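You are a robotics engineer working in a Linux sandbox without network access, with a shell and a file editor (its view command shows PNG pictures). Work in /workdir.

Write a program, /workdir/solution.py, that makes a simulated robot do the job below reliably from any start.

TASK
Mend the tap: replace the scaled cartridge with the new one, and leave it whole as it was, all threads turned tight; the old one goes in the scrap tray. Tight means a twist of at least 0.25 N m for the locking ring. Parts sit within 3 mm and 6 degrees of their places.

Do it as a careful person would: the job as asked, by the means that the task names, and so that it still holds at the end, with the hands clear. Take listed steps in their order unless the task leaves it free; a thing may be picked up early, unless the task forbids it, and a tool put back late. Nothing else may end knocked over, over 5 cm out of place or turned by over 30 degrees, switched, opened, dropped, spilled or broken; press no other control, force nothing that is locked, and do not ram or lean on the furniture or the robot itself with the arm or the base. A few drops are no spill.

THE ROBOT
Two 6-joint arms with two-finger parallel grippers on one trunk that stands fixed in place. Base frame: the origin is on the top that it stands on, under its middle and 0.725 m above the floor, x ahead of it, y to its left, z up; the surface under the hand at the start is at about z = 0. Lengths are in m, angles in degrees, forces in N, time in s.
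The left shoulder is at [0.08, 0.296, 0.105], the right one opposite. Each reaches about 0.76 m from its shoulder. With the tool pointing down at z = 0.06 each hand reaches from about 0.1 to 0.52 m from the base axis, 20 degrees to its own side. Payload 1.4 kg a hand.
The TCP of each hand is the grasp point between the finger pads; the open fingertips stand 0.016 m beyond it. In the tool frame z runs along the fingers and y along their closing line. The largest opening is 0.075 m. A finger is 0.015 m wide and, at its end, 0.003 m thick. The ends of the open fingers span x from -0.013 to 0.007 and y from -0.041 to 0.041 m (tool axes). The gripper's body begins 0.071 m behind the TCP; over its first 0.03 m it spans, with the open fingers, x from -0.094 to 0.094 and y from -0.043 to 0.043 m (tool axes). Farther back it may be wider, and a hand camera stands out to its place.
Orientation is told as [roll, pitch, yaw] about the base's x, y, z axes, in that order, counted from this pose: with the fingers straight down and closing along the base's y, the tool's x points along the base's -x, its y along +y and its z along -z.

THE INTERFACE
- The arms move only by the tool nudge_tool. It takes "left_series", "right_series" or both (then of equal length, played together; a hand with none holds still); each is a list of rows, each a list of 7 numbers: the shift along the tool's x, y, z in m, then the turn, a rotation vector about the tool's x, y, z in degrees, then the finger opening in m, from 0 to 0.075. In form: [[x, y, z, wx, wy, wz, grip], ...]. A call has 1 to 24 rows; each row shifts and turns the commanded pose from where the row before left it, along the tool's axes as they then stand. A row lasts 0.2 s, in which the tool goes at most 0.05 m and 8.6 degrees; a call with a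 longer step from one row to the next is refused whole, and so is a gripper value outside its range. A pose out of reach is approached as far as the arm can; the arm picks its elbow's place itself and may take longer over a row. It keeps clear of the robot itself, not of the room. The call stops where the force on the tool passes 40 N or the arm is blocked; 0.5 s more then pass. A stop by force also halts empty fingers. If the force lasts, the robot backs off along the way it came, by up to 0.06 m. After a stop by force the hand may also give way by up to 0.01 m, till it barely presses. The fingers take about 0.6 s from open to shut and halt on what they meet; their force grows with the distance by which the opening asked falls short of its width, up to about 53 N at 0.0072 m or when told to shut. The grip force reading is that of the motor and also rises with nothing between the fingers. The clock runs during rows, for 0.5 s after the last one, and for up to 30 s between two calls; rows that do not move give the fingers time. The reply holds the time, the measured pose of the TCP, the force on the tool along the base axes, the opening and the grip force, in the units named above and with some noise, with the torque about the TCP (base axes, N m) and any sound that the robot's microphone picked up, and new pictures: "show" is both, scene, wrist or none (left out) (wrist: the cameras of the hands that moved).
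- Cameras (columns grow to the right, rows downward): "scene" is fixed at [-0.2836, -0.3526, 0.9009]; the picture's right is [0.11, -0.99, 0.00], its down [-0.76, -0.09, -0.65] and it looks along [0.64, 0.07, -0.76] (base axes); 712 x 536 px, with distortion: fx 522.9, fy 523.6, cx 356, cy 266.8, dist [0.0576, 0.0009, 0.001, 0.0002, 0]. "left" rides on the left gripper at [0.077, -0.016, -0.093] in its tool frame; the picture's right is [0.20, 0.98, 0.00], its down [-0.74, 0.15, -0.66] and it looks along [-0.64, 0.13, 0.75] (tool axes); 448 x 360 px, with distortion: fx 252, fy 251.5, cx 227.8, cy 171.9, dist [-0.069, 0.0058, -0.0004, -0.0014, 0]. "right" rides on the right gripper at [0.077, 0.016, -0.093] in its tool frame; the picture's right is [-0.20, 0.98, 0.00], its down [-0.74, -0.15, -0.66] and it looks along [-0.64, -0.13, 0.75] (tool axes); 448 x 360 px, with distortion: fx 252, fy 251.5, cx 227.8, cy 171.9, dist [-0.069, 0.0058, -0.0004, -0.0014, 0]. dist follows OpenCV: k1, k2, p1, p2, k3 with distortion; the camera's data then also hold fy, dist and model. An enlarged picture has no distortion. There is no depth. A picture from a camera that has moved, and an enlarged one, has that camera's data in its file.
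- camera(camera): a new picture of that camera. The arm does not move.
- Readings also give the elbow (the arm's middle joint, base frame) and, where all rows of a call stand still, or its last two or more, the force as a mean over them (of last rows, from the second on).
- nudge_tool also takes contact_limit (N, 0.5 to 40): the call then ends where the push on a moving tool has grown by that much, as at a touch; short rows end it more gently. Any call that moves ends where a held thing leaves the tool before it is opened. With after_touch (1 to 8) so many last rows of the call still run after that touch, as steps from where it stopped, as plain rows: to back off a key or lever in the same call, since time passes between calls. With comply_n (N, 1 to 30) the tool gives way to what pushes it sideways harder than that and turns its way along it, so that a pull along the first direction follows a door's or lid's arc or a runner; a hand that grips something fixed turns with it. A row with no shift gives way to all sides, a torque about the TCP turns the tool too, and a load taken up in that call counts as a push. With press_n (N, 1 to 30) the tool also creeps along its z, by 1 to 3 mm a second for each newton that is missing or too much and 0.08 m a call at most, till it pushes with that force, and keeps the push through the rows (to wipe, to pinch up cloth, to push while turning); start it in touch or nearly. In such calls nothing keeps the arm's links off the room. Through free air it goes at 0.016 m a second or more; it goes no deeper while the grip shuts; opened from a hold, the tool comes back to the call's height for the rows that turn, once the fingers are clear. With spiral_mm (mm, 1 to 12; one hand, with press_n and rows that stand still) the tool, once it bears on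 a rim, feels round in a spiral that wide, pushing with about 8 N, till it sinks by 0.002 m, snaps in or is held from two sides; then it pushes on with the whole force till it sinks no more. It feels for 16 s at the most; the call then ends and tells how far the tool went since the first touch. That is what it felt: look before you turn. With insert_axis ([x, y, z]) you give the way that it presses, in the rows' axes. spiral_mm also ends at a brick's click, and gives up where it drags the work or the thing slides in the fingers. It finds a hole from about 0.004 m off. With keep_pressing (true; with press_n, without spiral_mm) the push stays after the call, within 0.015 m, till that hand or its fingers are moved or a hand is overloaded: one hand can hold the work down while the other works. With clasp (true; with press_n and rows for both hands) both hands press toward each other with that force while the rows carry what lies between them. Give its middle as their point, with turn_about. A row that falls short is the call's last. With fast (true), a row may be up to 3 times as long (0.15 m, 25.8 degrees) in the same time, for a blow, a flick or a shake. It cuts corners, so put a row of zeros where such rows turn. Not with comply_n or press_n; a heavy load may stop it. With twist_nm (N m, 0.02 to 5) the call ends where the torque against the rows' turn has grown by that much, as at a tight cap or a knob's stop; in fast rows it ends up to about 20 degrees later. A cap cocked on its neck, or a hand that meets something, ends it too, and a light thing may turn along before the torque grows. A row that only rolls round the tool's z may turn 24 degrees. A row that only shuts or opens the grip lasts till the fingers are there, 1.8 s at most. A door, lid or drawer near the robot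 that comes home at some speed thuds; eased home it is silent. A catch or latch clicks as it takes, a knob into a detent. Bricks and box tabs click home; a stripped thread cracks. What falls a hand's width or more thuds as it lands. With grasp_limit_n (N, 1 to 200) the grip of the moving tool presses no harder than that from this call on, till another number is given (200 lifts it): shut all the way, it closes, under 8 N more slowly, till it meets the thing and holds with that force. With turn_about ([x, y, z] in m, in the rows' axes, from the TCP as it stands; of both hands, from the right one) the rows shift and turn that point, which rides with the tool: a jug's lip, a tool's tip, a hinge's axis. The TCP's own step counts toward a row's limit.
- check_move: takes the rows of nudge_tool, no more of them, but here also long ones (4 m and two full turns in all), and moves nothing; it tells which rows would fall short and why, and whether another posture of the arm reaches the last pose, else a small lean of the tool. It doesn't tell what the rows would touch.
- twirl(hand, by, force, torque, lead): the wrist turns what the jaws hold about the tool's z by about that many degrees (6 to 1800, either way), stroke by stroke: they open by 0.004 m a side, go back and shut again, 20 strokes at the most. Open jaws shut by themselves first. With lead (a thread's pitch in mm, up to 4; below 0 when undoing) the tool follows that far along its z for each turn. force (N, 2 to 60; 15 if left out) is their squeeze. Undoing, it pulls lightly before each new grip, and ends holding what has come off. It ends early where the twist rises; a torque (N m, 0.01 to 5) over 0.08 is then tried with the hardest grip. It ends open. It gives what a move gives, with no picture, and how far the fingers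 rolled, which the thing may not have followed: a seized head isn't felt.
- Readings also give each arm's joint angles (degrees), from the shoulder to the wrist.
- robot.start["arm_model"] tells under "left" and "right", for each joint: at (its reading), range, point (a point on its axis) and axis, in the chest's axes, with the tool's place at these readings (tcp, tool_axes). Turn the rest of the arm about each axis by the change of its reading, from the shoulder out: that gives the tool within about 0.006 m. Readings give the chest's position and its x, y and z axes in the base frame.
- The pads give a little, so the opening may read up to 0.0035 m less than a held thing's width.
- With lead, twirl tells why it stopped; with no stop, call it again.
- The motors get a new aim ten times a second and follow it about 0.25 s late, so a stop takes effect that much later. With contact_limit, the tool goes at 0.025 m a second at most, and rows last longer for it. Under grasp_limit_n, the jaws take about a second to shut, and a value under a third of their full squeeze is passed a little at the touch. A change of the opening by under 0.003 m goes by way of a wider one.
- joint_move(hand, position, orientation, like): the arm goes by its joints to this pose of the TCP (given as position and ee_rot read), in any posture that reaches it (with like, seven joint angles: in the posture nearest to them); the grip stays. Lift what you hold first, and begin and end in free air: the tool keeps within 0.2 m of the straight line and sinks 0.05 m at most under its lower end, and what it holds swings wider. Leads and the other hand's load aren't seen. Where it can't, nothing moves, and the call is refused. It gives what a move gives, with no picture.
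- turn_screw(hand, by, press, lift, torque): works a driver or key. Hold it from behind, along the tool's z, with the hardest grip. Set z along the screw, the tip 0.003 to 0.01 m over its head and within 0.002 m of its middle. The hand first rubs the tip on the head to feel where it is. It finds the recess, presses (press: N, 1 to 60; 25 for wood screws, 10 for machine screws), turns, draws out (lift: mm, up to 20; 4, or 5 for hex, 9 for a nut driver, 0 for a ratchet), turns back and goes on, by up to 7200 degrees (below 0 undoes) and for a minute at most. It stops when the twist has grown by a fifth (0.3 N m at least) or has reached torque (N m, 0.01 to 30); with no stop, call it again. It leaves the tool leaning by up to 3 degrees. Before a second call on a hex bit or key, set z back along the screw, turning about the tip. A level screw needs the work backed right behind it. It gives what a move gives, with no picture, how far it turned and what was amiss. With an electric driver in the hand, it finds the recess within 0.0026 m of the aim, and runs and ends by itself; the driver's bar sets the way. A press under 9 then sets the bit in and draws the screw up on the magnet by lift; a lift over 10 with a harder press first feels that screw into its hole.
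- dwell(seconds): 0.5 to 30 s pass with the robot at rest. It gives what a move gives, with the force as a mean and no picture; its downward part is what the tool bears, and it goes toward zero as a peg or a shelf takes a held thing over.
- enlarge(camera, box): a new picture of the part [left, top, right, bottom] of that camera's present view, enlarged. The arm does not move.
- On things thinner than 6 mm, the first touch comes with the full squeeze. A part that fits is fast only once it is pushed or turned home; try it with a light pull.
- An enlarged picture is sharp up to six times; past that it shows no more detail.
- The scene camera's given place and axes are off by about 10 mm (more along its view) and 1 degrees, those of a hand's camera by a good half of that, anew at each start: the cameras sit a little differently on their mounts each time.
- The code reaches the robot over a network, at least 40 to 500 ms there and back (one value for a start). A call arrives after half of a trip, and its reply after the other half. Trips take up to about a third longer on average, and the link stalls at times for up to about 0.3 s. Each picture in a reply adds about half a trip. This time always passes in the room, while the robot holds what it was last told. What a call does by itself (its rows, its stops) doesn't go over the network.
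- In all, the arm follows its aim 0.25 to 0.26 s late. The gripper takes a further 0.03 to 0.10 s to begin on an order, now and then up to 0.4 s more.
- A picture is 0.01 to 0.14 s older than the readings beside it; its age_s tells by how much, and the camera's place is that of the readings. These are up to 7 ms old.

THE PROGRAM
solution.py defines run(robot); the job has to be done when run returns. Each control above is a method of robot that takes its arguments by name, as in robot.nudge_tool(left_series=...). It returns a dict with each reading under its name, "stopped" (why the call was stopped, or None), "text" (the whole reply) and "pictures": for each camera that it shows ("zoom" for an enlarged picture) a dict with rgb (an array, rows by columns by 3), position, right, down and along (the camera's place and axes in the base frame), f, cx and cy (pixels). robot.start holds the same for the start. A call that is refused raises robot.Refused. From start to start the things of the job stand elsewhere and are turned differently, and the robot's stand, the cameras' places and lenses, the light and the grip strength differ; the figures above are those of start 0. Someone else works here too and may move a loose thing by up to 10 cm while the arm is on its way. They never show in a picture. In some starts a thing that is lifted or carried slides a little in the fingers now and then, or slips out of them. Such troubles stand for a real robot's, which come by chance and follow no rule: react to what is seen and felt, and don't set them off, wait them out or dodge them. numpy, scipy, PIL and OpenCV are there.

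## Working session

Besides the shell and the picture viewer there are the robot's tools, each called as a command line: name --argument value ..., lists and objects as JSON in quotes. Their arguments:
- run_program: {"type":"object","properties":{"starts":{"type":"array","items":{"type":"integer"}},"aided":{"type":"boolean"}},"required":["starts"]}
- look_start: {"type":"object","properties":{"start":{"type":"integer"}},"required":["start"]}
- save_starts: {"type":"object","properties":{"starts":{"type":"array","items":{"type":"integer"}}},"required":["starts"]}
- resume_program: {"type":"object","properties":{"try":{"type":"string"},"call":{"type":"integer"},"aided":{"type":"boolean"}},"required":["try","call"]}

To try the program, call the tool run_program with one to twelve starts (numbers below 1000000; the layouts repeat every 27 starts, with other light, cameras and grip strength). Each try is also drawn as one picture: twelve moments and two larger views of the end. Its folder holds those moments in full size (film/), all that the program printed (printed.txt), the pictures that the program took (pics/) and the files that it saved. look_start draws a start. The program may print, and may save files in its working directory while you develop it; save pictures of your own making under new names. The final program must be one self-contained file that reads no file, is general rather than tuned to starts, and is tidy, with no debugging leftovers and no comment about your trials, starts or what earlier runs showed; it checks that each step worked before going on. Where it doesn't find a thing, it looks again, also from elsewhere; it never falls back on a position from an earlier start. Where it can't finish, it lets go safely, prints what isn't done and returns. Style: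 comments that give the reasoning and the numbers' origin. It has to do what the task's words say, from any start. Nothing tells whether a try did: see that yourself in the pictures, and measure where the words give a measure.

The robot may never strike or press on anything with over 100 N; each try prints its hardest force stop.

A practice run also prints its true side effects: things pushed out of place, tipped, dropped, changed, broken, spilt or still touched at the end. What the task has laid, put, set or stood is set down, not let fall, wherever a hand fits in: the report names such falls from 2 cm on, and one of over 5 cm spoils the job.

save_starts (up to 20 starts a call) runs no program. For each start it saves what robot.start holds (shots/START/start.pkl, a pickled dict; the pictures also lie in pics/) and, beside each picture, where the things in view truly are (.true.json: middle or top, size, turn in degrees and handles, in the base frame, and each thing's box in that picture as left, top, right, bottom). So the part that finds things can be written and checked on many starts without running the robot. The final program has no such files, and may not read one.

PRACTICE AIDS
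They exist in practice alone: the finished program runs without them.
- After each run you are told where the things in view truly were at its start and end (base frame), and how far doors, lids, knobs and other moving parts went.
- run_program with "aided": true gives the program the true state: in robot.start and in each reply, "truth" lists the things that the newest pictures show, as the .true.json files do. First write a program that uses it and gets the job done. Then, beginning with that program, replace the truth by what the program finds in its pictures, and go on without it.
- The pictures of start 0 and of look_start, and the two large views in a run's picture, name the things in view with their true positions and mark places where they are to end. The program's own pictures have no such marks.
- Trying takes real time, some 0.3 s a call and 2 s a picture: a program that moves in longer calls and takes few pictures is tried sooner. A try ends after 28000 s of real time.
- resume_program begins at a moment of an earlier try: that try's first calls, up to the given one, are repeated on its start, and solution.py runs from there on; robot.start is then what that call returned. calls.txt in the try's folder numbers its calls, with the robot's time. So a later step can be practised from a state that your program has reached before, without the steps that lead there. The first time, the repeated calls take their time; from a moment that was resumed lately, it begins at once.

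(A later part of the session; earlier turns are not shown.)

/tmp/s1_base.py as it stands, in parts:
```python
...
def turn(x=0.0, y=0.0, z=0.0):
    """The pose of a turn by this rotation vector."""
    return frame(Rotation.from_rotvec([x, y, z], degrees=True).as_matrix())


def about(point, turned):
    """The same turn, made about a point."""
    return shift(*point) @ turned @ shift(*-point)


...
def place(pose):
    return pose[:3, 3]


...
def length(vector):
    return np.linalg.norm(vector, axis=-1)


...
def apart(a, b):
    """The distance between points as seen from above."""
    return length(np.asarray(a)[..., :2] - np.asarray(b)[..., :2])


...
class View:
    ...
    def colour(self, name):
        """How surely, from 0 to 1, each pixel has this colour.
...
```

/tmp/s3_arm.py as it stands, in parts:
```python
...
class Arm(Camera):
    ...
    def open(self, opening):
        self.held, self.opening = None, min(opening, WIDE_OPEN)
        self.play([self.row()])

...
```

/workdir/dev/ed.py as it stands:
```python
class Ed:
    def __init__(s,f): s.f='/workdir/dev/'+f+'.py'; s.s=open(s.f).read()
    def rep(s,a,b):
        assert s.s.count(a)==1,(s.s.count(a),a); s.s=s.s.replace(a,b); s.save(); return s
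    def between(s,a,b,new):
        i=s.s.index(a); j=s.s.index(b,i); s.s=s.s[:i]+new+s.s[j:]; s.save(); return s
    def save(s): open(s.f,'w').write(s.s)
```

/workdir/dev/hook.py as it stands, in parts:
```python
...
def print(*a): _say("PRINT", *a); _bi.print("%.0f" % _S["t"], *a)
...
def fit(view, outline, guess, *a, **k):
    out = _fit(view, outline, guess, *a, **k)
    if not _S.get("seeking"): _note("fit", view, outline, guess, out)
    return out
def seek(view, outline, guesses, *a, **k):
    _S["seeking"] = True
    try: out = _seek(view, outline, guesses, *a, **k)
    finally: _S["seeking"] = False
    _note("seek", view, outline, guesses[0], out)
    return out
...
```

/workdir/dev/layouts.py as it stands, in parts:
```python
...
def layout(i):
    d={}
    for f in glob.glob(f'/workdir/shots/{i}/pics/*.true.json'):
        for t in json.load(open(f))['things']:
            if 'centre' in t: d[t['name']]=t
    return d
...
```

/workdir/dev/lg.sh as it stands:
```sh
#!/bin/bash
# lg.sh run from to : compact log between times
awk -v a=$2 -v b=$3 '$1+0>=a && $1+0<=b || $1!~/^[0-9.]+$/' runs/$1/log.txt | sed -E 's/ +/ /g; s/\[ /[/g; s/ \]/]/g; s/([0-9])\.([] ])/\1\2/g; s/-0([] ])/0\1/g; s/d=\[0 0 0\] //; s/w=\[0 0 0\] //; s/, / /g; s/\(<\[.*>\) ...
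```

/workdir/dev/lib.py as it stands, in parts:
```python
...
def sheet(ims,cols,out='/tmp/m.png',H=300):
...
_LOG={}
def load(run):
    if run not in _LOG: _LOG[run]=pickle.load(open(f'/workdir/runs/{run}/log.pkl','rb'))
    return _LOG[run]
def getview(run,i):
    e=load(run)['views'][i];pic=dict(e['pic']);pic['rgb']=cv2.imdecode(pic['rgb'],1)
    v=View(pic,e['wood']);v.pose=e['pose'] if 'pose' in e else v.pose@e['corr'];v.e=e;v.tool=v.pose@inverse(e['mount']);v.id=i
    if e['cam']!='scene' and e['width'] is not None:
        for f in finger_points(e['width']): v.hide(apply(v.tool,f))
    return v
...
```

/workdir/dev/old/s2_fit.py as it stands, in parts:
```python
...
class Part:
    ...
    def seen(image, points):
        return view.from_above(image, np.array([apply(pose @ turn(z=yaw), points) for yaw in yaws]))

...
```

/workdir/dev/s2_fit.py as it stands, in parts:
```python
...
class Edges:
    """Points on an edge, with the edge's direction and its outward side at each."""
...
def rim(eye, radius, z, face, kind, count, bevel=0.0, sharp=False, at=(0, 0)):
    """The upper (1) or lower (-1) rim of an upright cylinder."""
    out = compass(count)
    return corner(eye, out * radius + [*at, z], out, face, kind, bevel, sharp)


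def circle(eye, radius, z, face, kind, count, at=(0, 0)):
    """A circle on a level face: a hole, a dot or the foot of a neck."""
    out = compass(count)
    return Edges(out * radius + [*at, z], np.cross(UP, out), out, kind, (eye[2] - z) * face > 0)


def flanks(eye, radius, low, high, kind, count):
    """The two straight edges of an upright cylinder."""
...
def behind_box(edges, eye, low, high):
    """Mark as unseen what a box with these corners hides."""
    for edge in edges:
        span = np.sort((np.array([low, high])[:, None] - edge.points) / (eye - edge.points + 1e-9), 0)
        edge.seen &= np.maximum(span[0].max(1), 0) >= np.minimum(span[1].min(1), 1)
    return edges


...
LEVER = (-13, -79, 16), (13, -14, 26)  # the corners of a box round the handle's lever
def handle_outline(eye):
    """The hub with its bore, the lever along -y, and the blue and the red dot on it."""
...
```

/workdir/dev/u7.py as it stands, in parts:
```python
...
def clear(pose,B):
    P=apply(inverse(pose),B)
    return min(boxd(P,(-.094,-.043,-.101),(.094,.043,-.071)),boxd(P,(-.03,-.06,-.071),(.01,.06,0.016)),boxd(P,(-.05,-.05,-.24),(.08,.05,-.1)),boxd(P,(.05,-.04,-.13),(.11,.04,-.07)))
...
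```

View /tmp/m.png

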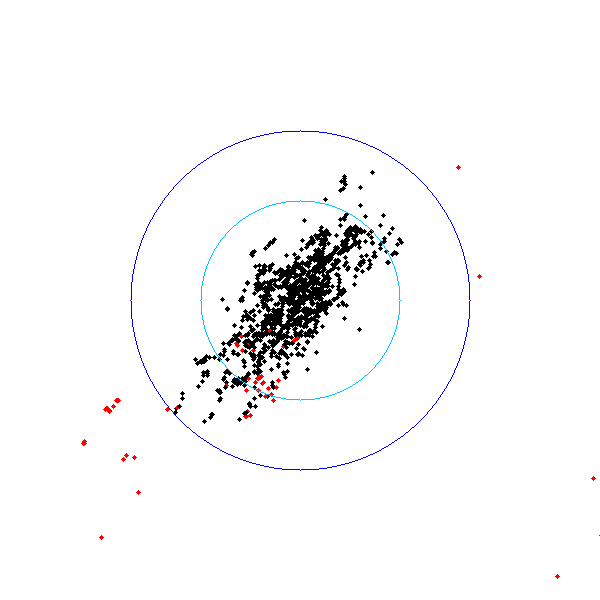

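```bash
cd /workdir && cat > dev/u48.py <<'EOF'
import sys; sys.path.insert(0,'/workdir/dev')
from lib import *
import collections
R=pickle.load(open('/tmp/wood.pkl','rb'))
def est(tint,top=97,span=.25,band=.17):
    u,v=tint.reshape(-1,2).T
    near=tint.reshape(-1,2)[np.abs(u+v+.04)<band]
    warmth=near[:,0]-near[:,1]
    keep=warmth>np.percentile(warmth,top)-span
    near,warmth=near[keep],warmth[keep]
    return np.median(near[warmth>np.percentile(warmth,80)-.1],0)
def est2(tint,top=95,span=.17,band=.17):
    near=tint[np.abs(tint.sum(-1)+.04)<band];warmth=near[:,0]-near[:,1]
    return np.median(near[warmth>np.percentile(warmth,top)-span],0)
old=np.array([r['old'] for r in R])
def cover(r,w):
    t=r['tint'].astype(np.float32)[r['px'][:,1],r['px'][:,0]]-w
    return np.clip((.17-np.hypot(t[:,0],t[:,1]-.02))/.05,0,1).mean() if len(t) else 0
c0=np.array([cover(r,w) for r,w in zip(R,old)])
for f,kw in ((est,{}),(est2,{}),(est2,dict(span=.15)),(est2,dict(span=.2)),(est2,dict(span=.2,top=97))):
    new=np.array([f(r['tint'].astype(np.float32),**kw) for r in R]);d=length(new-old);c=np.array([cover(r,w) for r,w in zip(R,new)])
    print(f.__name__,kw,'diff',np.percentile(d,[50,90,99,100]).round(3).tolist(),'warmth shift %.3f'%np.median((new-old)@[1,-1]),'cover',np.percentile(c-c0,[0,1,5,50,95,99,100]).round(2).tolist())
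new=np.array([est2(r['tint'].astype(np.float32)) for r in R]);d=length(new-old);c=np.array([cover(r,w) for r,w in zip(R,new)])
print(np.percentile(new@[1,-1],[0,1,50,99,100]).round(2).tolist(),np.percentile(new@[1,1],[0,1,50,99,100]).round(2).tolist())
ims=[];seen=collections.Counter()
for k in np.r_[np.argsort(-d)[:30],np.argsort(c-c0)[:4],np.argsort(c)[:4]]:
    key=R[k]['key'];seen[key[:2]]+=1
    if seen[key[:2]]>1 or key[0].startswith('shots'): continue
    v=getview(key[0],key[2]);v.tint=v.tint+v.wood-new[k];rgb=v.rgb.astype(np.uint8)[...,::-1].copy()
    ims+=[(rgb,f"{key[0][:3]}_{key[0][9:]} {key[2]} {c0[k]:.2f}>{c[k]:.2f}"),cv2.cvtColor(np.uint8(v.colour('wood')*255),cv2.COLOR_GRAY2BGR)]
sheet(ims[:32],8,H=150)
EOF
python3 dev/u48.py
```

```text
est {} diff [0.001, 0.004, 0.055, 0.267] warmth shift 0.000 cover [-0.01, -0.01, -0.0, -0.0, 0.0, 0.01, 0.83]
est2 {} diff [0.007, 0.025, 0.064, 0.276] warmth shift -0.010 cover [-0.03, -0.0, -0.0, 0.0, 0.01, 0.24, 1.0]
est2 {'span': 0.15} diff [0.004, 0.015, 0.049, 0.271] warmth shift -0.006 cover [-0.03, -0.0, -0.0, 0.0, 0.01, 0.18, 1.0]
est2 {'span': 0.2} diff [0.01, 0.038, 0.109, 0.279] warmth shift -0.014 cover [-0.04, -0.01, -0.0, 0.0, 0.02, 0.25, 1.0]
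est2 {'span': 0.2, 'top': 97} diff [0.009, 0.034, 0.065, 0.279] warmth shift -0.013 cover [-0.04, -0.0, -0.0, 0.0, 0.02, 0.14, 0.83]
[0.12, 0.23, 0.48, 0.65, 0.78] [-0.13, -0.12, -0.04, 0.02, 0.05]
```

View /tmp/m.png

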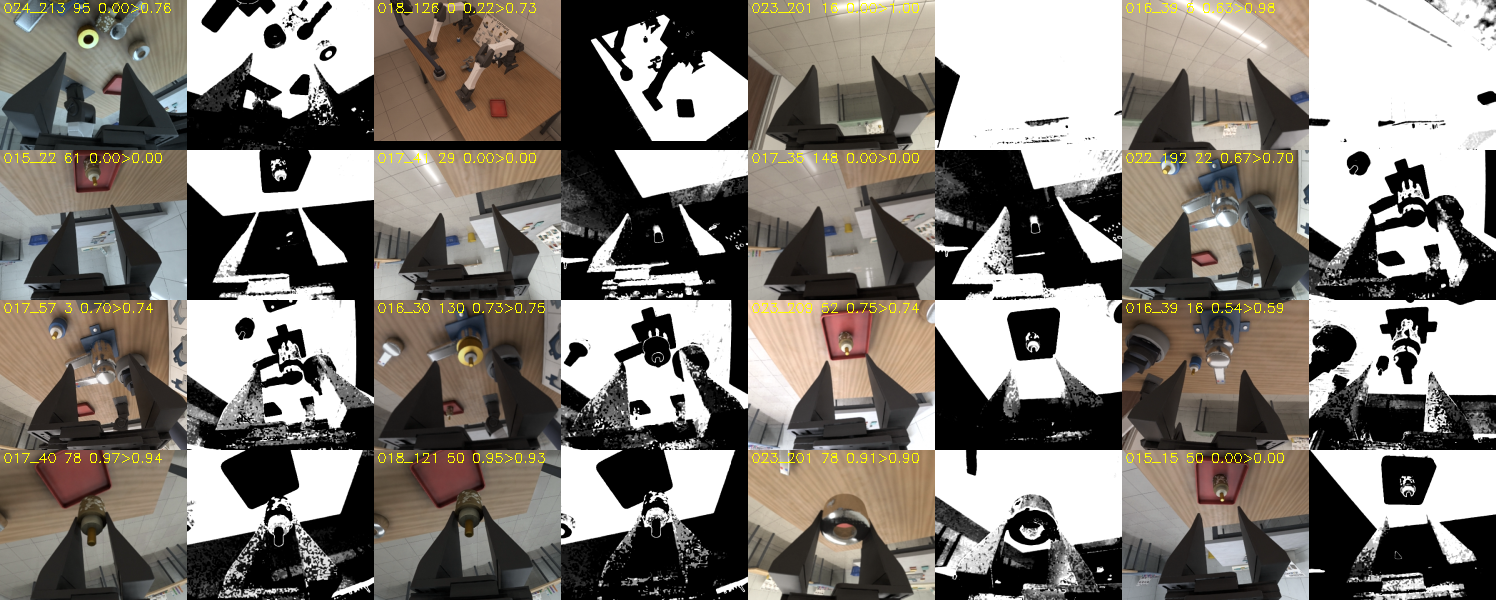

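```bash
cd /workdir && cat > dev/u49.py <<'EOF'
import sys; sys.path.insert(0,'/workdir/dev')
from lib import *
import collections
R=pickle.load(open('/tmp/wood.pkl','rb'))
def est(tint):
    near=tint[np.abs(tint.sum(-1)+.04)<.17];warmth=near[:,0]-near[:,1]
    cold,warm=np.percentile(warmth,[3,97]);w=np.median(near[warmth>warm-.17],0)
    return w@[1,-1],cold,np.percentile(warmth,10)
A=np.array([est(r['tint'].astype(np.float32)) for r in R]);d=A[:,0]-A[:,1]
print(np.percentile(d,[0,.5,1,2,5,50,100]).round(2).tolist())
ims=[];seen=collections.Counter()
for k in np.argsort(d)[:60]:
    key=R[k]['key'];seen[key[:2]]+=1
    if seen[key[:2]]>2: continue
    if key[0].startswith('shots'): rgb=pickle.load(open(f'/workdir/{key[0]}/start.pkl','rb'))['pictures'][key[1]]['rgb']
    else: rgb=getview(key[0],key[2]).rgb
    ims.append((rgb.astype(np.uint8)[...,::-1].copy(),f"{key[0][-3:]} d{d[k]:.2f} w{A[k,0]:.2f}"))
sheet(ims[:24],8,H=130)
EOF
python3 dev/u49.py
```

```text
[0.11, 0.34, 0.35, 0.36, 0.38, 0.48, 1.06]
```

View /tmp/m.png

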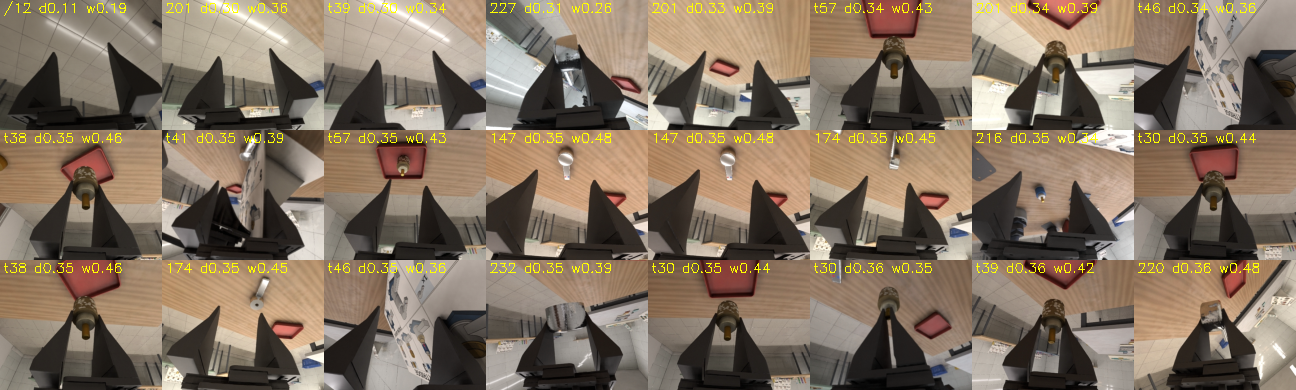

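```bash
cd /workdir && cat > /tmp/e.py <<'EOF'
exec(open('/workdir/dev/ed.py').read())
e=Ed('s1_base')
e.between('''        """Under a neutral light the table''','''    @property
    def eye''','''        """The table's tint: the warmest that covers much of the picture.

        Under a neutral light it is (0.23, -0.27), and the floor's is paler. A cast, of up to 0.2, adds
        to one value what it takes from the other; the tray and the brass lie far off that line.
        """
        near = tint[np.abs(tint.sum(-1) + 0.04) < 0.17]
        warmth = near[:, 0] - near[:, 1]
        return np.median(near[warmth > np.percentile(warmth, 95) - 0.15], 0)

''')
EOF
python3 /tmp/e.py; dev/lg.sh 024_start234 70 200 140 | grep -E "seek v[0-9]+ handle|PRINT|PICK" | head -24; python3 dev/sk.py 2>/dev/null; cat dev/sk.py dev/vw.py
```

```text
 70.2 PRINT Trouble: test drop handle.
 97.4 seek v28 handle 0.21/23 [-1.9 2.9 -6.5][0.1 0.1 -0.1] -> <[356.7 -148.4 -5.1][0.8 1 -107.2]>
 97.4 seek v28 handle 0.62/69 [-0.1 0.1 0.1][0.1 0 0.1] -> <[367.7 -157.4 24.8][81.5 -81.7 -172.3]>
 104.5 seek v30 handle 0.34/36 [3.5 5.2 -8.1][-0.2 0.6 -0.5] -> <[384.9 -141.3 -8.3][0.7 1.7 -88.2]>
 104.5 seek v30 handle 0.58/75 [1.4 -0.6 -0.5][-0.1 -1.1 0.2] -> <[364.8 -159.2 32.6][83.3 -82.1 -172.9]>
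 104.5 PICK_UP right handle <[-1.1 -13 7.8][-90 75 0]>
 113.9 seek v31 handle 0.41/90 [-19.9 2.6 -5][-1.2 -0.1 0] -> <[372 -163.3 10.4][82.8 -82.1 -173.6]>
 115.8 seek v32 handle 0.50/100 [3.5 -0.6 -1.1][1.3 0.1 0] -> <[370.8 -164.4 13.7][83.6 -82.1 -173.1]>
 117.5 seek v33 handle 0.34/68 [4.2 -0.6 0.3][4.9 0.6 0.1] -> <[369.7 -164.3 17.8][84.4 -82.1 -169]>
 117.5 PRINT Trouble: the handle is not where it was.
 123.3 seek v35 handle 0.34/36 [1.9 9.3 -14.7][-0.3 0.2 -0.6] -> <[388.9 -139.6 -15.4][0.8 1.6 -88.2]>
 123.3 seek v35 handle 0.56/73 [-0.6 0.2 0.1][-0.1 0 0.1] -> <[373.4 -155.4 20.2][80.8 -80.8 -170.4]>
 123.3 PICK_UP right handle <[2.6 -13 6.1][90 75 -180]>
 133.6 seek v36 handle 0.35/48 [-0.9 -16.5 -10.7][5.4 0.6 0.2] -> <[357.3 -166.1 16.5][82.6 -80.9 -166.8]>
 133.6 PRINT Trouble: the handle is not where it was.
 140.1 seek v38 handle 0.28/30 [1.8 9.1 -14.1][0.1 0 -0.2] -> <[385.8 -141.4 -10.9][1 1.6 -88.3]>
 140.1 seek v38 handle 0.54/70 [-0.5 0.2 0.1][-0.1 -0.1 0] -> <[374.1 -155.3 19.9][82.9 -81.1 -172.3]>
 140.1 PICK_UP right handle <[2.7 -13 6.3][90 75 -180]>
 149.9 seek v39 handle 0.39/63 [-5 6.7 -8.8][3.8 0.7 0.1] -> <[381.6 -164 15.8][82.2 -81.1 -167.8]>
 149.9 PRINT Trouble: the handle is not where it was.
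 156.0 seek v41 handle 0.30/32 [1.8 9.5 -14.1][0.1 0.3 -0.3] -> <[387.7 -140 -14.2][0.8 1.5 -88.4]>
 156.0 seek v41 handle 0.56/73 [5.2 -2.5 -1.8][-0.4 -2.1 0.3] -> <[373.4 -155 20.5][79.3 -81.5 -168.7]>
 156.0 PICK_UP right handle <[2.8 -13 6.9][90 75 -180]>
 165.2 seek v42 handle 0.38/60 [-4.3 5.2 -8.7][2.9 0.6 0.1] -> <[379.3 -163.5 16.7][78.4 -81.5 -164.8]>
# sk.py RUN t0 t1 "part name" : fits of a part with the truth
import sys, pickle, numpy as np
D=pickle.load(open(f"/workdir/runs/{sys.argv[1]}/log.pkl","rb")); V=D["views"]; a,b=float(sys.argv[2]),float(sys.argv[3]); name=sys.argv[4]
key={"tap handle":"handle","cover dome":"dome","locking ring":"ring","new cartridge":"new","scaled cartridge":"old"}[name]; lo=float(sys.argv[5]) if len(sys.argv)>5 else 0
F={}
for f in D["fits"]:
    if f["name"].startswith(key): F.setdefault(f["v"],[]).append(f)
for i,v in enumerate(V):
    if a<=v["t"]<=b and i in F and max(f["share"] for f in F[i])>=lo:
        t=(v["truth"] or {}).get(name); s=""
        for f in F[i]:
            z=f["pose"][:3,2]; s+="| %.2f/%d t%.0f h%.0f %s"%(f["share"],f["count"],np.degrees(np.arccos(np.clip(z[2],-1,1))),np.degrees(np.arctan2(z[1],z[0])),(f["pose"][:3,3]*1000).round().astype(int))
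        print(i,"%.0f"%v["t"],v["cam"][0],v["where"][-1], t and ((np.array(t["centre"])*1000).astype(int).tolist(),t["tilt"]),s)
exec(open('/workdir/dev/lib.py').read())
# vw.py cols H run:v,v,v ...   (v-: no overlay)
cols,H=int(sys.argv[1]),int(sys.argv[2]);ims=[]
for a in sys.argv[3:]:
    run,vs=a.split(':')
    for s in vs.split(','):
        i=int(s.rstrip('-'));v=getview(run,i);k=max(1,H/v.rgb.shape[0])
        im=cv2.resize(v.rgb.astype(np.uint8),None,fx=k,fy=k,interpolation=cv2.INTER_CUBIC)[...,::-1].copy()
        F=[f for f in load(run)['fits'] if f['v']==i];t=''
        if F and not s.endswith('-'):
            best={}
            for f in F:
                if f['share']>=best.get(f['name'],{'share':-1})['share']: best[f['name']]=f
            for f,col in zip(best.values(),[(0,255,0),(0,0,255),(255,0,255),(255,255,0)]):
                t+=' %.2f'%f['share']
                for px in f['px']:
                    for u in px.astype(float):
                        if np.abs(u).max()<2000: cv2.circle(im,tuple(int(a) for a in np.round(((u+.5)*k-.5)*16)),18,col,-1,cv2.LINE_AA,4)
        ims.append((im,f"{run[-7:]} v{i} t{v.e['t']:.0f} {(v.e['where'] or [''])[-1]}{t}"))
sheet(ims,cols,H=H)
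```

```bash
cd /workdir && python3 dev/vw.py 5 260 024_start234:31,33,36,39,42 && python3 - <<'EOF'
import sys; sys.path.insert(0,'dev')
from lib import *
D=load('024_start234')
for f in D['fits']:
    if f['v'] in (31,32,33,36,39,42) and f['name']=='handle_closeup':
        v=getview('024_start234',f['v']);g=f['guess'];g=about(place(g),turn(z=0))@g
        G=[about(place(g),turn(z=y))@g for y in (0,-5,5)]
        print(f['v'],'%.2f'%f['share'],place(f['pose'])*1e3,*["%.2f/%d %s"%(r[1],r[2],place(r[0])*1e3) for r in [seek(v,handle_outline,G,(.032,.032,.024),[.003]*3+[1.2,1.2,3],cell=.004),fit(v,handle_outline,f['pose'],[.003]*3+[1.2,1.2,3],.002)]])
EOF
dev/lg.sh 024_start232 440 700 170 | grep -v -E "seek|fit|CALIB|SEE_L|^ ?[0-9.]+ =" | head -60; python3 dev/leaf.py 024 4
```

```text
31 0.41 [ 372.  -163.3   10.4] 0.53/62 [ 369.8 -162.7   18.1] 0.52/63 [ 372.  -162.7   10.7]
32 0.50 [ 370.8 -164.4   13.7] 0.67/53 [ 370.7 -162.8   13.4] 0.38/39 [ 370.9 -164.    13.8]
33 0.34 [ 369.7 -164.3   17.8] 0.58/47 [ 378.3 -162.4    6.8] 0.32/35 [ 370.2 -163.3   16.3]
36 0.35 [ 357.3 -166.1   16.5] 0.63/41 [ 371.7 -162.    21.6] 0.37/22 [ 357.3 -166.1   16.6]
39 0.39 [ 381.6 -164.    15.8] 0.68/43 [ 371.8 -162.5   21.7] 0.39/28 [ 381.4 -163.2   15.9]
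42 0.38 [ 379.3 -163.5   16.7] 0.67/42 [ 372.1 -161.5   21.8] 0.42/30 [ 378.9 -162.7   16.8]
 440.2 #316 r 18r d=[158.9 -163.4 -77.2] w=[13.4 1.6 57.3] g=0 -> p=[85.4 -66.6 167.5] e=[-1.2 -12.1 90.2] F=[-0.3 1.4 0.8] Tz=0.01 o=1.1 STOP8
 440.2 PRINT Trouble: the new cartridge slipped.
 440.2 RECOVER new cartridge
 441.5 #317 r 3r g=0 -> p=[84.9 -66.5 167.6] e=[-1.3 -12.1 90.4] F=[0.2 0.6 -0.7] Tz=0.01 o=1.1
 442.8 #318 r 3r g=0 -> p=[84.9 -66.5 167.6] e=[-1.3 -12.1 90.4] F=[0.4 -0.9 -1.3] Tz=-0.01 o=1.1
 444.0 #319 r 1r g=49 -> p=[84.6 -66.1 168.1] e=[-1.3 -12.1 90.4] F=[-0.3 -1.1 -0.8] Tz=0.03 o=48.7
 445.1 #320 r 2r g=49 -> p=[84.6 -66.1 168.1] e=[-1.3 -12.1 90.4] F=[0.1 -1.0 0.1] Tz=-0.02 o=48.7
 445.1 HOVER right [227.3 -195.7 -0.5]
 448.3 #322 r 11r d=[115.2 -156 -19.4] w=[10.8 2.8 57.2] g=49 -> p=[179.2 -225.5 166.9] e=[-0.2 -10.3 32.5] F=[-0.3 2.5 2.3] Tz=-0.02 o=48.7
 448.3 SEE_ON_TAP new cartridge
 448.3 REFIT new cartridge
 448.3 FETCH right new cartridge .
 448.3 LOCATE right new cartridge
 448.3 HOVER right [85.4 -66.6 0] 0
 454.3 #326 r 9r d=[-23.8 161.9 5.6] w=[-10.9 0.3 -50.1] g=49 -> p=[77.5 -127.2 164.4] e=[0.4 -10.1 83.2] F=[0.7 -1.8 -0.9] Tz=0.03 o=48.7
 454.3 HOVER right [74.2 35.4 0] 0
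 461.6 #331 r 4r d=[-100 10.2 17.2] w=[-0.4 0.1 -4.3] g=49 -> p=[69.2 -26.8 164.4] e=[0.0 -9.6 87.3] F=[-0.2 -2.4 -3.2] Tz=-0.02 o=48.7
 461.6 CHOOSE right new cartridge <[77.3 34.8 5.5][0.1 1.2 0]> 
 461.6 PICK_UP right new cartridge <[0 0 41][180 0 -90]>
 465.4 #335 r 1r g=50 -> p=[70.6 -25.1 164.3] e=[-0.1 -9.8 87.6] F=[0.2 -0.2 0.3] Tz=-0.03 o=50.1
 467.2 #336 r 5r d=[-50.2 -7.3 78.5] w=[-1.7 9.7 -2.3] g=50 -> p=[78.2 36.2 99.3] e=[0.9 -0.4 90.1] F=[-1.1 -4.1 -1.5] Tz=0.0 o=50.1
 467.2 TRACK_LOOSE right new cartridge 0.032
 469.2 #338 r 2r d=[0.4 -1.3 36.2] w=[-0.6 0.4 0.1] g=50 -> p=[78 36.7 63.4] e=[1.8 0.0 90.0] F=[0.6 0.9 1.4] Tz=-0.01 o=50.1
 469.2 settled pick_up tol 3.0 over 0.3 miss 1.1
 469.2 TRACK_LOOSE right new cartridge 0.016
 471.0 #340 r 1r d=[-0.1 -1.6 14.6] w=[0.2 0.4 0] g=50 -> p=[77.9 35.5 48] e=[1.7 0.7 90.0] F=[-0.9 -4.6 0.1] Tz=0.01 o=50.1
 471.8 #341 r 1r d=[-1.2 -1.2 -0.8] w=[0.1 -0.3 0] g=50 -> p=[80.6 37.8 47.6] e=[1.8 0.1 89.9] F=[-0.6 2.4 1.0] Tz=-0.01 o=50.1
 471.8 settled pick_up tol 1.0 over -1.1 miss 2.2
 471.8 TRACK_LOOSE right new cartridge 0.016
 473.5 #343 r 1r d=[0.4 0.8 -0.8] w=[0.1 0.4 -0.1] g=50 -> p=[79.4 36.2 47.4] e=[1.8 0.5 90.0] F=[0.5 1.5 -0.8] Tz=0.03 o=50.1
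 474.5 #344 r 1r d=[-1.2 -0.4 -1.1] w=[0.1 0 0] g=50 -> p=[80.8 36.7 48] e=[1.5 0.5 89.9] F=[0.4 -4.6 -0.2] Tz=-0.02 o=50.1
 474.5 settled pick_up tol 1.0 over -0.5 miss 1.3
 474.5 TRACK_LOOSE right new cartridge 0.016
 477.1 #346 r 1r g=0 gl30 -> p=[80.6 38.1 48.7] e=[1.5 0.5 90.1] F=[0.1 1.6 1.7] Tz=-0.02 o=33.7
 478.6 #347 r 4r d=[0.2 0.7 -25] g=0 -> p=[80.9 37.1 68.2] e=[1.6 1.1 90.2] F=[-0.2 -0.6 -1.6] Tz=0.0 o=33.7
 479.4 #348 r 1r d=[-0.9 0.5 -5.5] w=[0.1 -0.6 0.1] g=0 -> p=[80.8 38.6 73.4] e=[1.3 0.4 90.2] F=[0.4 -0.8 -2.1] Tz=0.01 o=33.7
 479.4 settled pick_up tol 5.0 over -0.3 miss 0.6
 479.4 PUT_ON new cartridge
 479.4 CHOOSE right new cartridge <[228.4 -196.2 41.4][-1.2 0.8 -44]> (<[1.2 -0.1 40.7][-179.8 -0.1 -90.2]>,<[1.2 -0.1 40.7][-179.8 -0.1 -75.2]>,<[1.2 -0.1 40.7][-179.8 -
 484.2 #351 r 17r d=[195.6 -168.3 -77.3] w=[6.1 2.5 28.1] g=0 -> p=[205.2 -162.3 167.8] e=[-4.8 -11.0 67.7] F=[-0.8 -2.6 -2.6] Tz=0.02 o=0.2 heard: thud STOP15
 484.2 PRINT Trouble: the new cartridge slipped.
 484.2 RECOVER new cartridge
 485.5 #352 r 3r g=0 -> p=[204.7 -162.1 167.8] e=[-4.8 -11.0 67.8] F=[0.5 0.0 -0.8] Tz=-0.02 o=0.2
 486.8 #353 r 3r g=0 -> p=[204.7 -162 167.8] e=[-4.8 -11.0 67.8] F=[-0.8 -0.9 0.1] Tz=-0.01 o=0.2
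 488.0 #354 r 1r g=49 -> p=[204.6 -161.7 167.9] e=[-4.7 -11.0 67.5] F=[-0.2 0.0 -0.3] Tz=0.05 o=48.8
 489.1 #355 r 2r g=49 -> p=[204.6 -161.6 168] e=[-4.7 -11.1 67.5] F=[-1.0 -1.5 -0.4] Tz=-0.01 o=48.8
 489.1 HOVER right [227.4 -196.4 -0.6]
 491.3 #357 r 7r d=[65 -2.7 -9.8] w=[1.3 2.3 35.1] g=49 -> p=[176.7 -227 165.4] e=[-0.3 -10.2 32.5] F=[-0.9 0.1 -0.8] Tz=0.02 o=48.8
 491.3 SEE_ON_TAP new cartridge
 491.3 REFIT new cartridge
 491.3 FETCH right new cartridge .
 491.3 LOCATE right new cartridge
 491.3 HOVER right [205.2 -162.3 0] 0
 495.7 #361 r 2r d=[1.2 27.5 -0.3] w=[-2.2 0 -10.8] g=49 -> p=[159.8 -205.8 165.7] e=[0.3 -10.4 42.6] F=[0.0 -1.8 -1.4] Tz=-0.01 o=48.8
 495.7 HOVER right [133.5 -44.2 0] 0
 501.4 #365 r 6r d=[-60.4 96.4 12.5] w=[-6.2 0.4 -30.7] g=49 -> p=[114.8 -104.5 163.7] e=[0.1 -9.8 73.8] F=[0.5 -2.0 -2.1] Tz=0.03 o=48.8
 501.4 CHOOSE right new cartridge <[129.6 -59.7 20.7][13.7 89.8 76.6]> 
 501.4 CHOOSE right new cartridge <[129.6 -59.7 20.7][13.7 89.8 76.6]> (<[20.3 0 -13.3][0 -50 0]>,<[22.3 0 -9.6][0 -60 0]>,<[23.6 0 -5.6][0 -70 0]>,<[24.2 0 -1.4][0 -80 0
 501.4 PICK_UP right new cartridge <[19.4 0 14.5][180 -60 180]>
 505.9 #369 r 1r g=50 -> p=[115.2 -103.1 163.8] e=[0.1 -9.7 74.2] F=[-0.1 -1.8 -1.7] Tz=0.02 o=52.4
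start213 24 71@108.2 r PICK_UP; 72@107.4 r PICK_UP; 74@110.9 r PICK_UP; 74@113.3 r PICK_UP;
start214 25 6@849.8 l LOOKOUT; 120@854.0 r CALIBRATE; 132@155.7 r HOVER; 139@1665.0 r CALIBRATE;
start215 26 149@337.3 r PRESS; 153@340.1 r LET_GO; 153@339.0 r PRESS; 156@335.7 r SET_DOWN;
start216 0 85@131.6 l LOOKOUT; 104@1753.2 l LOOKOUT; 112@1827.6 l LOOKOUT; 119@1824.8 l LOOKOUT;
start220 4 177@664.4 l LOOKOUT; 178@1806.0 l LOOKOUT; 178@528.5 l LOOKOUT; 179@708.1 l LOOKOUT;
start231 15 116@348.9 r PICK_UP; 117@350.9 r PICK_UP; 117@347.9 r PICK_UP; 117@351.9 r PICK_UP;
start232 16 0@693.3 r PICK_UP; 0@701.6 r PICK_UP; 0@699.3 r PICK_UP; 0@694.2 r PICK_UP;
start233 17 43@721.0 r PICK_UP; 45@718.6 r PICK_UP; 48@44.2 r PRESS; 48@46.4 r LET_GO;
start234 18 28@644.9 r PICK_UP; 29@643.8 r PICK_UP; 29@643.0 r PICK_UP; 29@647.5 r PICK_UP;
```

View /tmp/m.png

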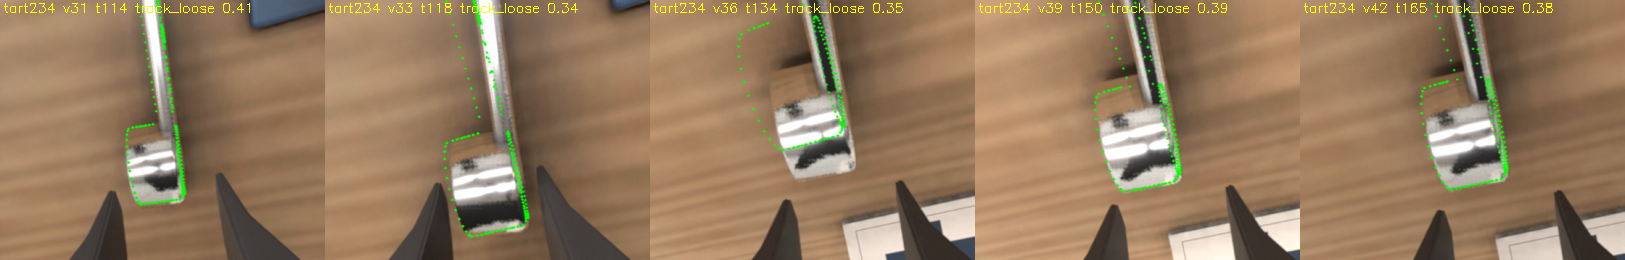

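```bash
cd /workdir && cat > /tmp/e.py <<'EOF'
exec(open('/workdir/dev/ed.py').read())
e=Ed('s2_fit')
e.between('''    """The handle with its faint lines too''','''def plate_outline''','''    """The handle with the faint lines that show from above: the foot, the flanks and the borders of its flat top.

    Close up, the bare outline can settle on these, and the handle then seems up to 13 mm farther than it is.
    """
    hub = [rim(eye, 22, 0, -1, "any", 32, sharp=True), flanks(eye, 22, 2, 23, "any", 10)]
    top = [Edges(np.linspace([x, -28, 25.6], [x, -73, 25.6], 10), [0, 1, 0], [np.sign(x), 0, 0], "any")
           for x in (-8.2, 8.2)]
    faint = behind_box(hub, eye, *LEVER) + top + [circle(eye, 19.2, 26, 1, "any", 48)]
    return handle_outline(eye) + (faint if eye[2] > 0.55 * length(eye) else [])


''')
EOF
python3 /tmp/e.py; dev/lg.sh 024_start232 660 712 170 | grep -v -E "seek v[0-9]+ o |CALIB|SEE_L|TRACK|settled" | cut -c1-150| head -24; python3 - <<'EOF'
import sys; sys.path.insert(0,'/workdir/dev')
from lib import *
for run,name in (('024_start232','locking ring'),('024_start216','scrap tray'),('024_start216','new cartridge')):
    last=None
    for i,v in enumerate(load(run)['views']):
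        t=(v['truth'] or {}).get(name)
        if t and (last is None or length(np.array(t['centre'])-last)>.008): last=np.array(t['centre']);print(run,name,i,v['t'],v['where'][-2:],t['centre'])
EOF
```

```text
 661.8 #507 r 1r g=0 gl30 -> p=[210 -373.4 22.7] e=[0.0 11.4 -24.5] F=[2.1 0.5 -0.3] Tz=-0.05 o=34.1
 663.3 #508 r 4r d=[4.9 0 -24.5] g=0 -> p=[210.2 -373.1 46.5] e=[0.0 11.6 -24.5] F=[-0.1 0.0 -0.5] Tz=-0.03 o=34.1
 663.3 fit v165 new_cartridge 0.41/29 [-1.2 -0.3 0.1][-0.1 1.9 0] -> <[188.8 -363.7 45.1][179.8 86 155.3]>
 663.3 seek v165 new_cartridge 0.33/25 [0 -0.1 0.1][1.8 19.1 -0.6] -> <[191 -364.5 36.1][-165.2 88.7 168.4]>
 663.3 PARK right . ([206.6 -361 0],[216.1 -363.8 0],[211.8 -371.7 0])
 663.3 FREE_SPOT . new cartridge ([206.6 -361 0],[216.1 -363.8 0],[211.8 -371.7 0])
 663.3 = [370 -165 0]
 663.3 SET_DOWN right [370 -165 0] wood
 668.4 #511 r 15r d=[-156.8 154.5 -85.4] w=[-10 -21.7 -47] g=0 -> p=[371.7 -162.3 167.3] e=[-0.3 -10.3 23.7] F=[-3.4 -2.1 -3.5] Tz=0.03 o=34.1
 668.4 fit v167 new_cartridge 0.53/36 [0 0.1 0][0.4 0.5 -0.1] -> <[352.4 -170.9 157.3][-0.8 72.5 22.6]>
 668.4 seek v167 new_cartridge 0.32/24 [5 0 0.8][2.4 19.3 -0.7] -> <[360.2 -167.8 147.2][0.5 71.4 21.8]>
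 670.9 #514 r 3r d=[5.3 -1.7 115.9] w=[-0.8 19.3 0.2] g=0 -> p=[374.4 -163.2 51.4] e=[0.1 9.4 23.4] F=[-5.0 -1.5 -1.9] Tz=-0.01 o=34.1
 670.9 fit v168 new_cartridge 0.41/28 [0.2 -0.1 0][-0.3 0 0] -> <[353.2 -172.6 48.9][177.8 87.8 -158.9]>
 670.9 seek v168 new_cartridge 0.35/26 [11.8 0 1.5][2.5 19.7 -0.9] -> <[359.7 -169.7 30.5][-169.5 88 -149.1]>
 672.6 #516 r 1r d=[-3.4 0.3 17.8] w=[-0.4 -0.4 -0.2] g=0 -> p=[378 -160.7 35.1] e=[0.6 8.0 23.9] F=[2.2 0.8 0.8] Tz=-0.01 o=34.1
 673.4 #517 r 1r d=[3.5 -0.5 2.3] w=[0 1 0.3] g=0 -> p=[374.8 -162.7 32.2] e=[0.6 9.2 23.7] F=[0.5 -1.1 0.2] Tz=0.0 o=34.1
 673.4 PRESS [0 0 -1000] 0.0322 5
 675.3 #518 r 4r d=[-2.4 -0.2 14.8] g=0 cl5 -> p=[374 -163.9 23.4] e=[0.5 9.4 23.6] F=[1.6 1.4 -1.2] Tz=-0.05 o=34.1 STOP4
 676.7 #519 r 4r d=[-3.6 0.6 14.6] w=[-0.1 -0.2 -0.1] g=0 cl5 -> p=[373.9 -162.8 22.8] e=[0.6 9.3 23.8] F=[0.2 1.3 1.4] Tz=-0.02 o=34.1 STOP4
 676.7 LET_GO right
 677.8 #520 r 1r g=49 -> p=[374 -163.1 22.8] e=[0.6 9.3 23.7] F=[0.8 0.5 -0.4] Tz=0.01 o=49.0
 679.2 #521 r 4r d=[6.6 0.4 -40.4] g=49 -> p=[373.3 -164.3 59.7] e=[0.6 9.8 23.7] F=[-2.4 -1.0 -0.9] Tz=-0.05 o=49.0
 679.2 LOCATE right new cartridge
 679.2 HOVER right [369.2 -165.1 0] 0
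024_start232 locking ring 17 57.6 ['pick_up', 'track_tap'] [0.23, -0.194, 0.069]
024_start232 locking ring 55 279.0 ['recover', 'hover'] [0.229, -0.196, 0.078]
024_start232 locking ring 60 294.6 ['pick_up', 'track_held'] [0.229, -0.196, 0.127]
024_start232 locking ring 61 298.3 ['park', 'set_down'] [0.291, -0.035, 0.158]
024_start232 locking ring 63 300.4 ['set_down', 'track_held'] [0.295, -0.037, 0.045]
024_start232 locking ring 64 312.1 ['pick_up', 'track_tap'] [0.292, -0.04, 0.013]
024_start232 locking ring 206 823.6 ['pick_up', 'track_held'] [0.291, -0.04, 0.032]
024_start232 locking ring 207 828.7 ['put_on', 'track_held'] [0.229, -0.195, 0.143]
024_start232 locking ring 209 834.7 ['put_on', 'track_held'] [0.227, -0.195, 0.088]
024_start232 locking ring 211 846.8 ['see_on_tap', 'track_tap'] [0.23, -0.194, 0.074]
024_start216 scrap tray 0 0.0 ['find_tap'] [0.433, -0.524, 0.011]Traceback (most recent call last):
  File "<stdin>", line 7, in <module>
KeyError: 'centre'
```

```bash
cd /workdir && dev/lg.sh 024_start232 501 705 150 | grep -E "PICK_UP|PRINT|SET_DOWN|gl30|LET_GO|seek v[0-9]+ new" | awk '{k=$2; if(k=="seek"){last=$0} else {if(last&&(k=="PICK_UP"||k=="PRINT"))print last; last=""; print}}' | cut -c1-150; python3 - <<'EOF'
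import sys; sys.path.insert(0,'/workdir/dev')
from lib import *
for run,name in (('024_start232','new cartridge'),('024_start216','scrap tray'),('024_start216','new cartridge')):
    last=None
    for i,v in enumerate(load(run)['views']):
        t=(v['truth'] or {}).get(name)
        if t and 'centre' in t and (run[-1]=='6' or 495<v['t']<730) and (last is None or length(np.array(t['centre'])-last)>.008): last=np.array(t['centre']);print(run[-3:],name[:5],i,v['t'],v['where'][-2:],t['centre'],t['tilt'],t['yaw'])
EOF
```

```text
 501.4 seek v119 new_cartridge 0.72/70 [3 -0.1 2.6][-0.3 -0.1 -0.2] -> <[129.6 -59.7 20.7][13.7 89.8 76.6]>
 501.4 PICK_UP right new cartridge <[19.4 0 14.5][180 -60 180]>
 516.5 #379 r 1r g=0 gl30 -> p=[144.3 -36.8 26.9] e=[0.0 30.2 62.2] F=[0.6 1.9 0.7] Tz=0.08 o=33.9
 518.0 SET_DOWN right [210 -365 0] wood
 532.8 LET_GO right
 537.7 seek v129 new_cartridge 0.68/68 [3.6 -0.6 2.6][-0.3 -0.3 -0.2] -> <[190 -353.4 17.3][157.5 89.1 134.1]>
 537.7 PICK_UP right new cartridge <[16.3 0 17.9][180 -50 180]>
 549.8 seek v132 new_cartridge 0.71/75 [-1.8 -0.1 0.8][0.2 0.3 0] -> <[193.7 -355.4 23.4][165 88.7 141.3]>
 552.2 PRINT Trouble: something keeps the hand from the new cartridge.
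 558.1 seek v134 new_cartridge 0.69/69 [3.1 -0.5 2.2][-0.3 -0.3 -0.1] -> <[191 -353.8 16.6][130.7 89.5 107.1]>
 558.1 PICK_UP right new cartridge <[16.5 0 17.8][180 -50 180]>
 569.1 seek v137 new_cartridge 0.69/72 [-0.2 -1 0.9][-0.2 0.4 0] -> <[193.1 -356.3 21.6][163.4 88.7 140]>
 571.6 PRINT Trouble: something keeps the hand from the new cartridge.
 577.3 seek v139 new_cartridge 0.70/71 [3.7 -0.7 2.6][-0.5 -0.3 -0.3] -> <[190.1 -353.8 17][156.5 89.4 133.1]>
 577.3 PICK_UP right new cartridge <[23.1 0 7.3][180 -80 -180]>
 593.0 #446 r 1r g=0 gl30 -> p=[208.7 -362.8 20.2] e=[0.1 10.9 -22.2] F=[-2.3 1.0 1.1] Tz=-0.02 o=33.5
 594.4 SET_DOWN right [210 -365 0] wood
 605.9 LET_GO right
 610.1 seek v149 new_cartridge 0.64/65 [3.9 -0.2 2.9][0.1 -0.5 0.1] -> <[199.6 -356.5 14.1][118.4 89.3 94.6]>
 610.1 PICK_UP right new cartridge <[23.2 0 7.2][180 -80 180]>
 628.3 #477 r 1r g=0 gl30 -> p=[215.1 -363.9 23.4] e=[0.7 10.7 -23.1] F=[1.7 -0.7 0.8] Tz=-0.03 o=34.2
 629.8 SET_DOWN right [210 -365 0] wood
 640.3 LET_GO right
 644.5 seek v160 new_cartridge 0.68/68 [3.5 -0.8 2.6][-0.5 -0.4 -0.3] -> <[195.3 -364.4 17.2][147.4 89.6 123.5]>
 644.5 PICK_UP right new cartridge <[23.2 0 7.2][-180 -80 -180]>
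 661.8 #507 r 1r g=0 gl30 -> p=[210 -373.4 22.7] e=[0.0 11.4 -24.5] F=[2.1 0.5 -0.3] Tz=-0.05 o=34.1
 663.3 SET_DOWN right [370 -165 0] wood
 676.7 LET_GO right
 681.0 seek v170 new_cartridge 0.68/66 [6 -0.4 5.3][-0.4 -0.1 -0.2] -> <[353.5 -161.3 15][148.5 89.5 172.6]>
 681.0 PICK_UP right new cartridge <[23.1 0 7.2][-180 -80 -180]>
 699.3 #540 r 1r g=0 gl30 -> p=[378.8 -148.4 17.9] e=[0.5 10.4 23.9] F=[-2.7 -1.1 2.9] Tz=-0.04 o=33.9
 701.6 SET_DOWN right [180 -400 0] wood
232 new c 116 495.7 ['locate', 'hover'] [0.145, -0.027, 0.018] 90 151.0
232 new c 124 518.0 ['pick_up', 'track_held'] [0.147, -0.026, 0.042] 85 149.0
232 new c 125 524.3 ['park', 'set_down'] [0.222, -0.374, 0.17] 50 50.0
232 new c 127 527.2 ['set_down', 'track_held'] [0.219, -0.37, 0.047] 90 65.0
232 new c 128 537.7 ['locate', 'hover'] [0.223, -0.369, 0.018] 90 65.0
232 new c 144 594.4 ['pick_up', 'track_held'] [0.224, -0.37, 0.04] 90 66.0
232 new c 145 598.3 ['park', 'set_down'] [0.226, -0.373, 0.17] 69 54.0
232 new c 147 600.9 ['set_down', 'track_held'] [0.232, -0.376, 0.051] 88 64.0
232 new c 148 610.1 ['locate', 'hover'] [0.231, -0.372, 0.018] 90 65.0
232 new c 155 629.8 ['pick_up', 'track_held'] [0.229, -0.371, 0.04] 90 66.0
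232 new c 156 632.9 ['park', 'set_down'] [0.229, -0.373, 0.167] 70 48.0
232 new c 158 635.3 ['set_down', 'track_held'] [0.229, -0.376, 0.053] 88 63.0
232 new c 159 644.5 ['locate', 'hover'] [0.226, -0.38, 0.018] 90 65.0
232 new c 165 663.3 ['pick_up', 'track_held'] [0.225, -0.381, 0.041] 90 65.0
232 new c 166 668.4 ['park', 'set_down'] [0.386, -0.155, 0.171] 69 102.0
232 new c 168 670.9 ['set_down', 'track_held'] [0.389, -0.155, 0.047] 88 111.0
232 new c 169 681.0 ['locate', 'hover'] [0.385, -0.147, 0.017] 90 113.0
232 new c 176 701.6 ['pick_up', 'track_held'] [0.386, -0.145, 0.039] 90 113.0
232 new c 177 707.8 ['park', 'set_down'] [0.189, -0.388, 0.171] 79 112.0
232 new c 179 710.7 ['set_down', 'track_held'] [0.191, -0.384, 0.049] 89 138.0
232 new c 180 722.6 ['locate', 'hover'] [0.192, -0.385, 0.018] 90 139.0
216 scrap 0 0.0 ['find_tap'] [0.433, -0.524, 0.011] 0 -76.0
216 scrap 160 696.7 ['pick_up', 'track_held'] [0.425, -0.532, 0.032] 4 -83.0
216 scrap 161 702.3 ['park', 'set_down'] [0.169, -0.351, 0.125] 35 -120.0
216 scrap 163 706.5 ['set_down', 'track_held'] [0.143, -0.333, 0.056] 81 -127.0
216 scrap 164 720.6 ['pick_up', 'track_tap'] [0.143, -0.315, 0.056] 79 -120.0
216 new c 0 0.0 ['find_tap'] [0.151, 0.062, 0.033] 0 -75.0
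216 new c 37 160.6 ['pick_up', 'track_held'] [0.161, 0.069, 0.033] 0 -75.0
```

```bash
cd /workdir && dev/lg.sh 024_start214 40 135 150 | grep -v -E "seek v[0-9]+ o |CALIB|SEE_L|TRACK|settled|#" | cut -c1-130| head -24; python3 - <<'EOF'
import sys; sys.path.insert(0,'/workdir/dev')
from lib import *
import lib
out=[]
for run in sorted(glob.glob('/workdir/runs/0[12]*_start*')):
    run=run.split('/')[-1]
    try: V=load(run)['views']
    except Exception: continue
    seen=set()
    for i,v in enumerate(V):
        if not v.get('truth') or v.get('tap') is None or 'recover' not in v['where'] or 'track_tap' not in v['where']: continue
        for n,t in v['truth'].items():
            if n in('leaflet','scrap tray') or 'centre' not in t: continue
            c=np.array(t['centre']);d=apart(c,layout(int(run.split('start')[1])%27)['cover dome']['centre'])
            if (c[2]>.036 or t['tilt'] not in (0,90,180) or d<.075) and d<.13 and (t['tilt']>3 or abs(d-(.028 if n=='tap handle' else 0))>.004) and n not in seen:
                seen.add(n);out.append((run,i,n));print(run[:3],run[9:],i,n,'d%.0f z%.0f tilt %d'%(d*1e3,c[2]*1e3,t['tilt']),end='; ')
    lib._LOG.clear()
pickle.dump(out,open('/workdir/dev/ontap.pkl','wb'))
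sheet([(getview(r,i).rgb.astype(np.uint8)[...,::-1].copy(),f'{r[:3]} {r[9:]} {n}') for r,i,n in out],6,H=210)
EOF
```

```text
 40.0 fit v15 handle 0.70/108 [0.1 -0.4 -0.9][-0.2 0.1 -0.1] -> <[222 -46.5 114.1][0.8 2.9 -47.2]>
 40.0 seek v15 handle 0.68/105 [3.2 -8.1 0.6][-19.1 -6 5.7] -> <[222.1 -46.4 113.9][0.9 3.1 -47.3]>
 40.0 FREE_SPOT (right) handle ()
 40.0 = [305 -185 0]
 40.0 PRINT TEST natural drop handle 1 4
 43.2 PRINT Trouble: the handle slipped.
 43.2 RECOVER handle
 50.5 HOVER right [219.6 -41.4 3.7]
 51.9 SEE_ON_TAP handle
 51.9 seek v17 0.87/95 [-1.4 2.2 2.1][0.1 0.5 0.2] -> <[220.3 -39 5.9][1.2 3.5 -47.1]>
 51.9 seek v17 seated 0.31/33 [0.1 0 -11.9][0.1 0.1 11.1] -> <[222.7 -44.3 94.8][1.3 3.6 -48]>
 51.9 seek v17 seated 0.51/57 [1.9 0.3 -11.4][30.1 -2 1.4] -> <[225.7 -44.5 102.4][41.3 1.1 -46.7]>
 51.9 = <[1.9 2.3 96.8][40.1 -2.4 0.4]>
 51.9 STRIP handle
 51.9 FETCH right handle .
 51.9 CHOOSE right handle <[225.7 -44.5 102.4][41.3 1.1 -46.7]> 
 51.9 = <[0 0 22][180 0 -90]>
 51.9 PICK_UP right handle <[0 0 22][180 0 -90]>
 71.3 seek v18 0.70/37 [-1.5 -9.6 6.3][0 -0.2 0] -> <[212.4 -44.8 12][1.2 3.3 -47.1]>
 73.2 seek v19 0.70/40 [2 5.1 -1.2][-0.2 0 -0.2] -> <[217.4 -42.7 10.8][1.1 3.3 -47.3]>
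 76.2 seek v20 0.42/54 [-2.7 3.2 -2.2][0.3 0.4 0.5] -> <[217.9 -38.4 8.8][1.4 3.7 -46.7]>
 76.2 PRINT Trouble: the tap is not to be seen where it was.
 76.2 RECOVER handle
 79.4 HOVER right [217.4 -42.7 10.8]
017 34 108 cover dome d15 z90 tilt 38; 018 114 40 locking ring d3 z78 tilt 14; 018 115 49 locking ring d2 z78 tilt 12; 020 163 37 locking ring d9 z90 tilt 44; 020 172 19 tap handle d53 z21 tilt 90; 020 173 38 cover dome d114 z29 tilt 29; 024 214 17 tap handle d27 z88 tilt 64; 024 215 112 scaled cartridge d39 z67 tilt 87; 024 216 171 scaled cartridge d17 z82 tilt 70; 024 220 116 scaled cartridge d54 z26 tilt 90; 024 227 93 scaled cartridge d17 z82 tilt 64; 024 232 56 locking ring d2 z78 tilt 12; 024 232 71 scaled cartridge d84 z35 tilt 11; 
```

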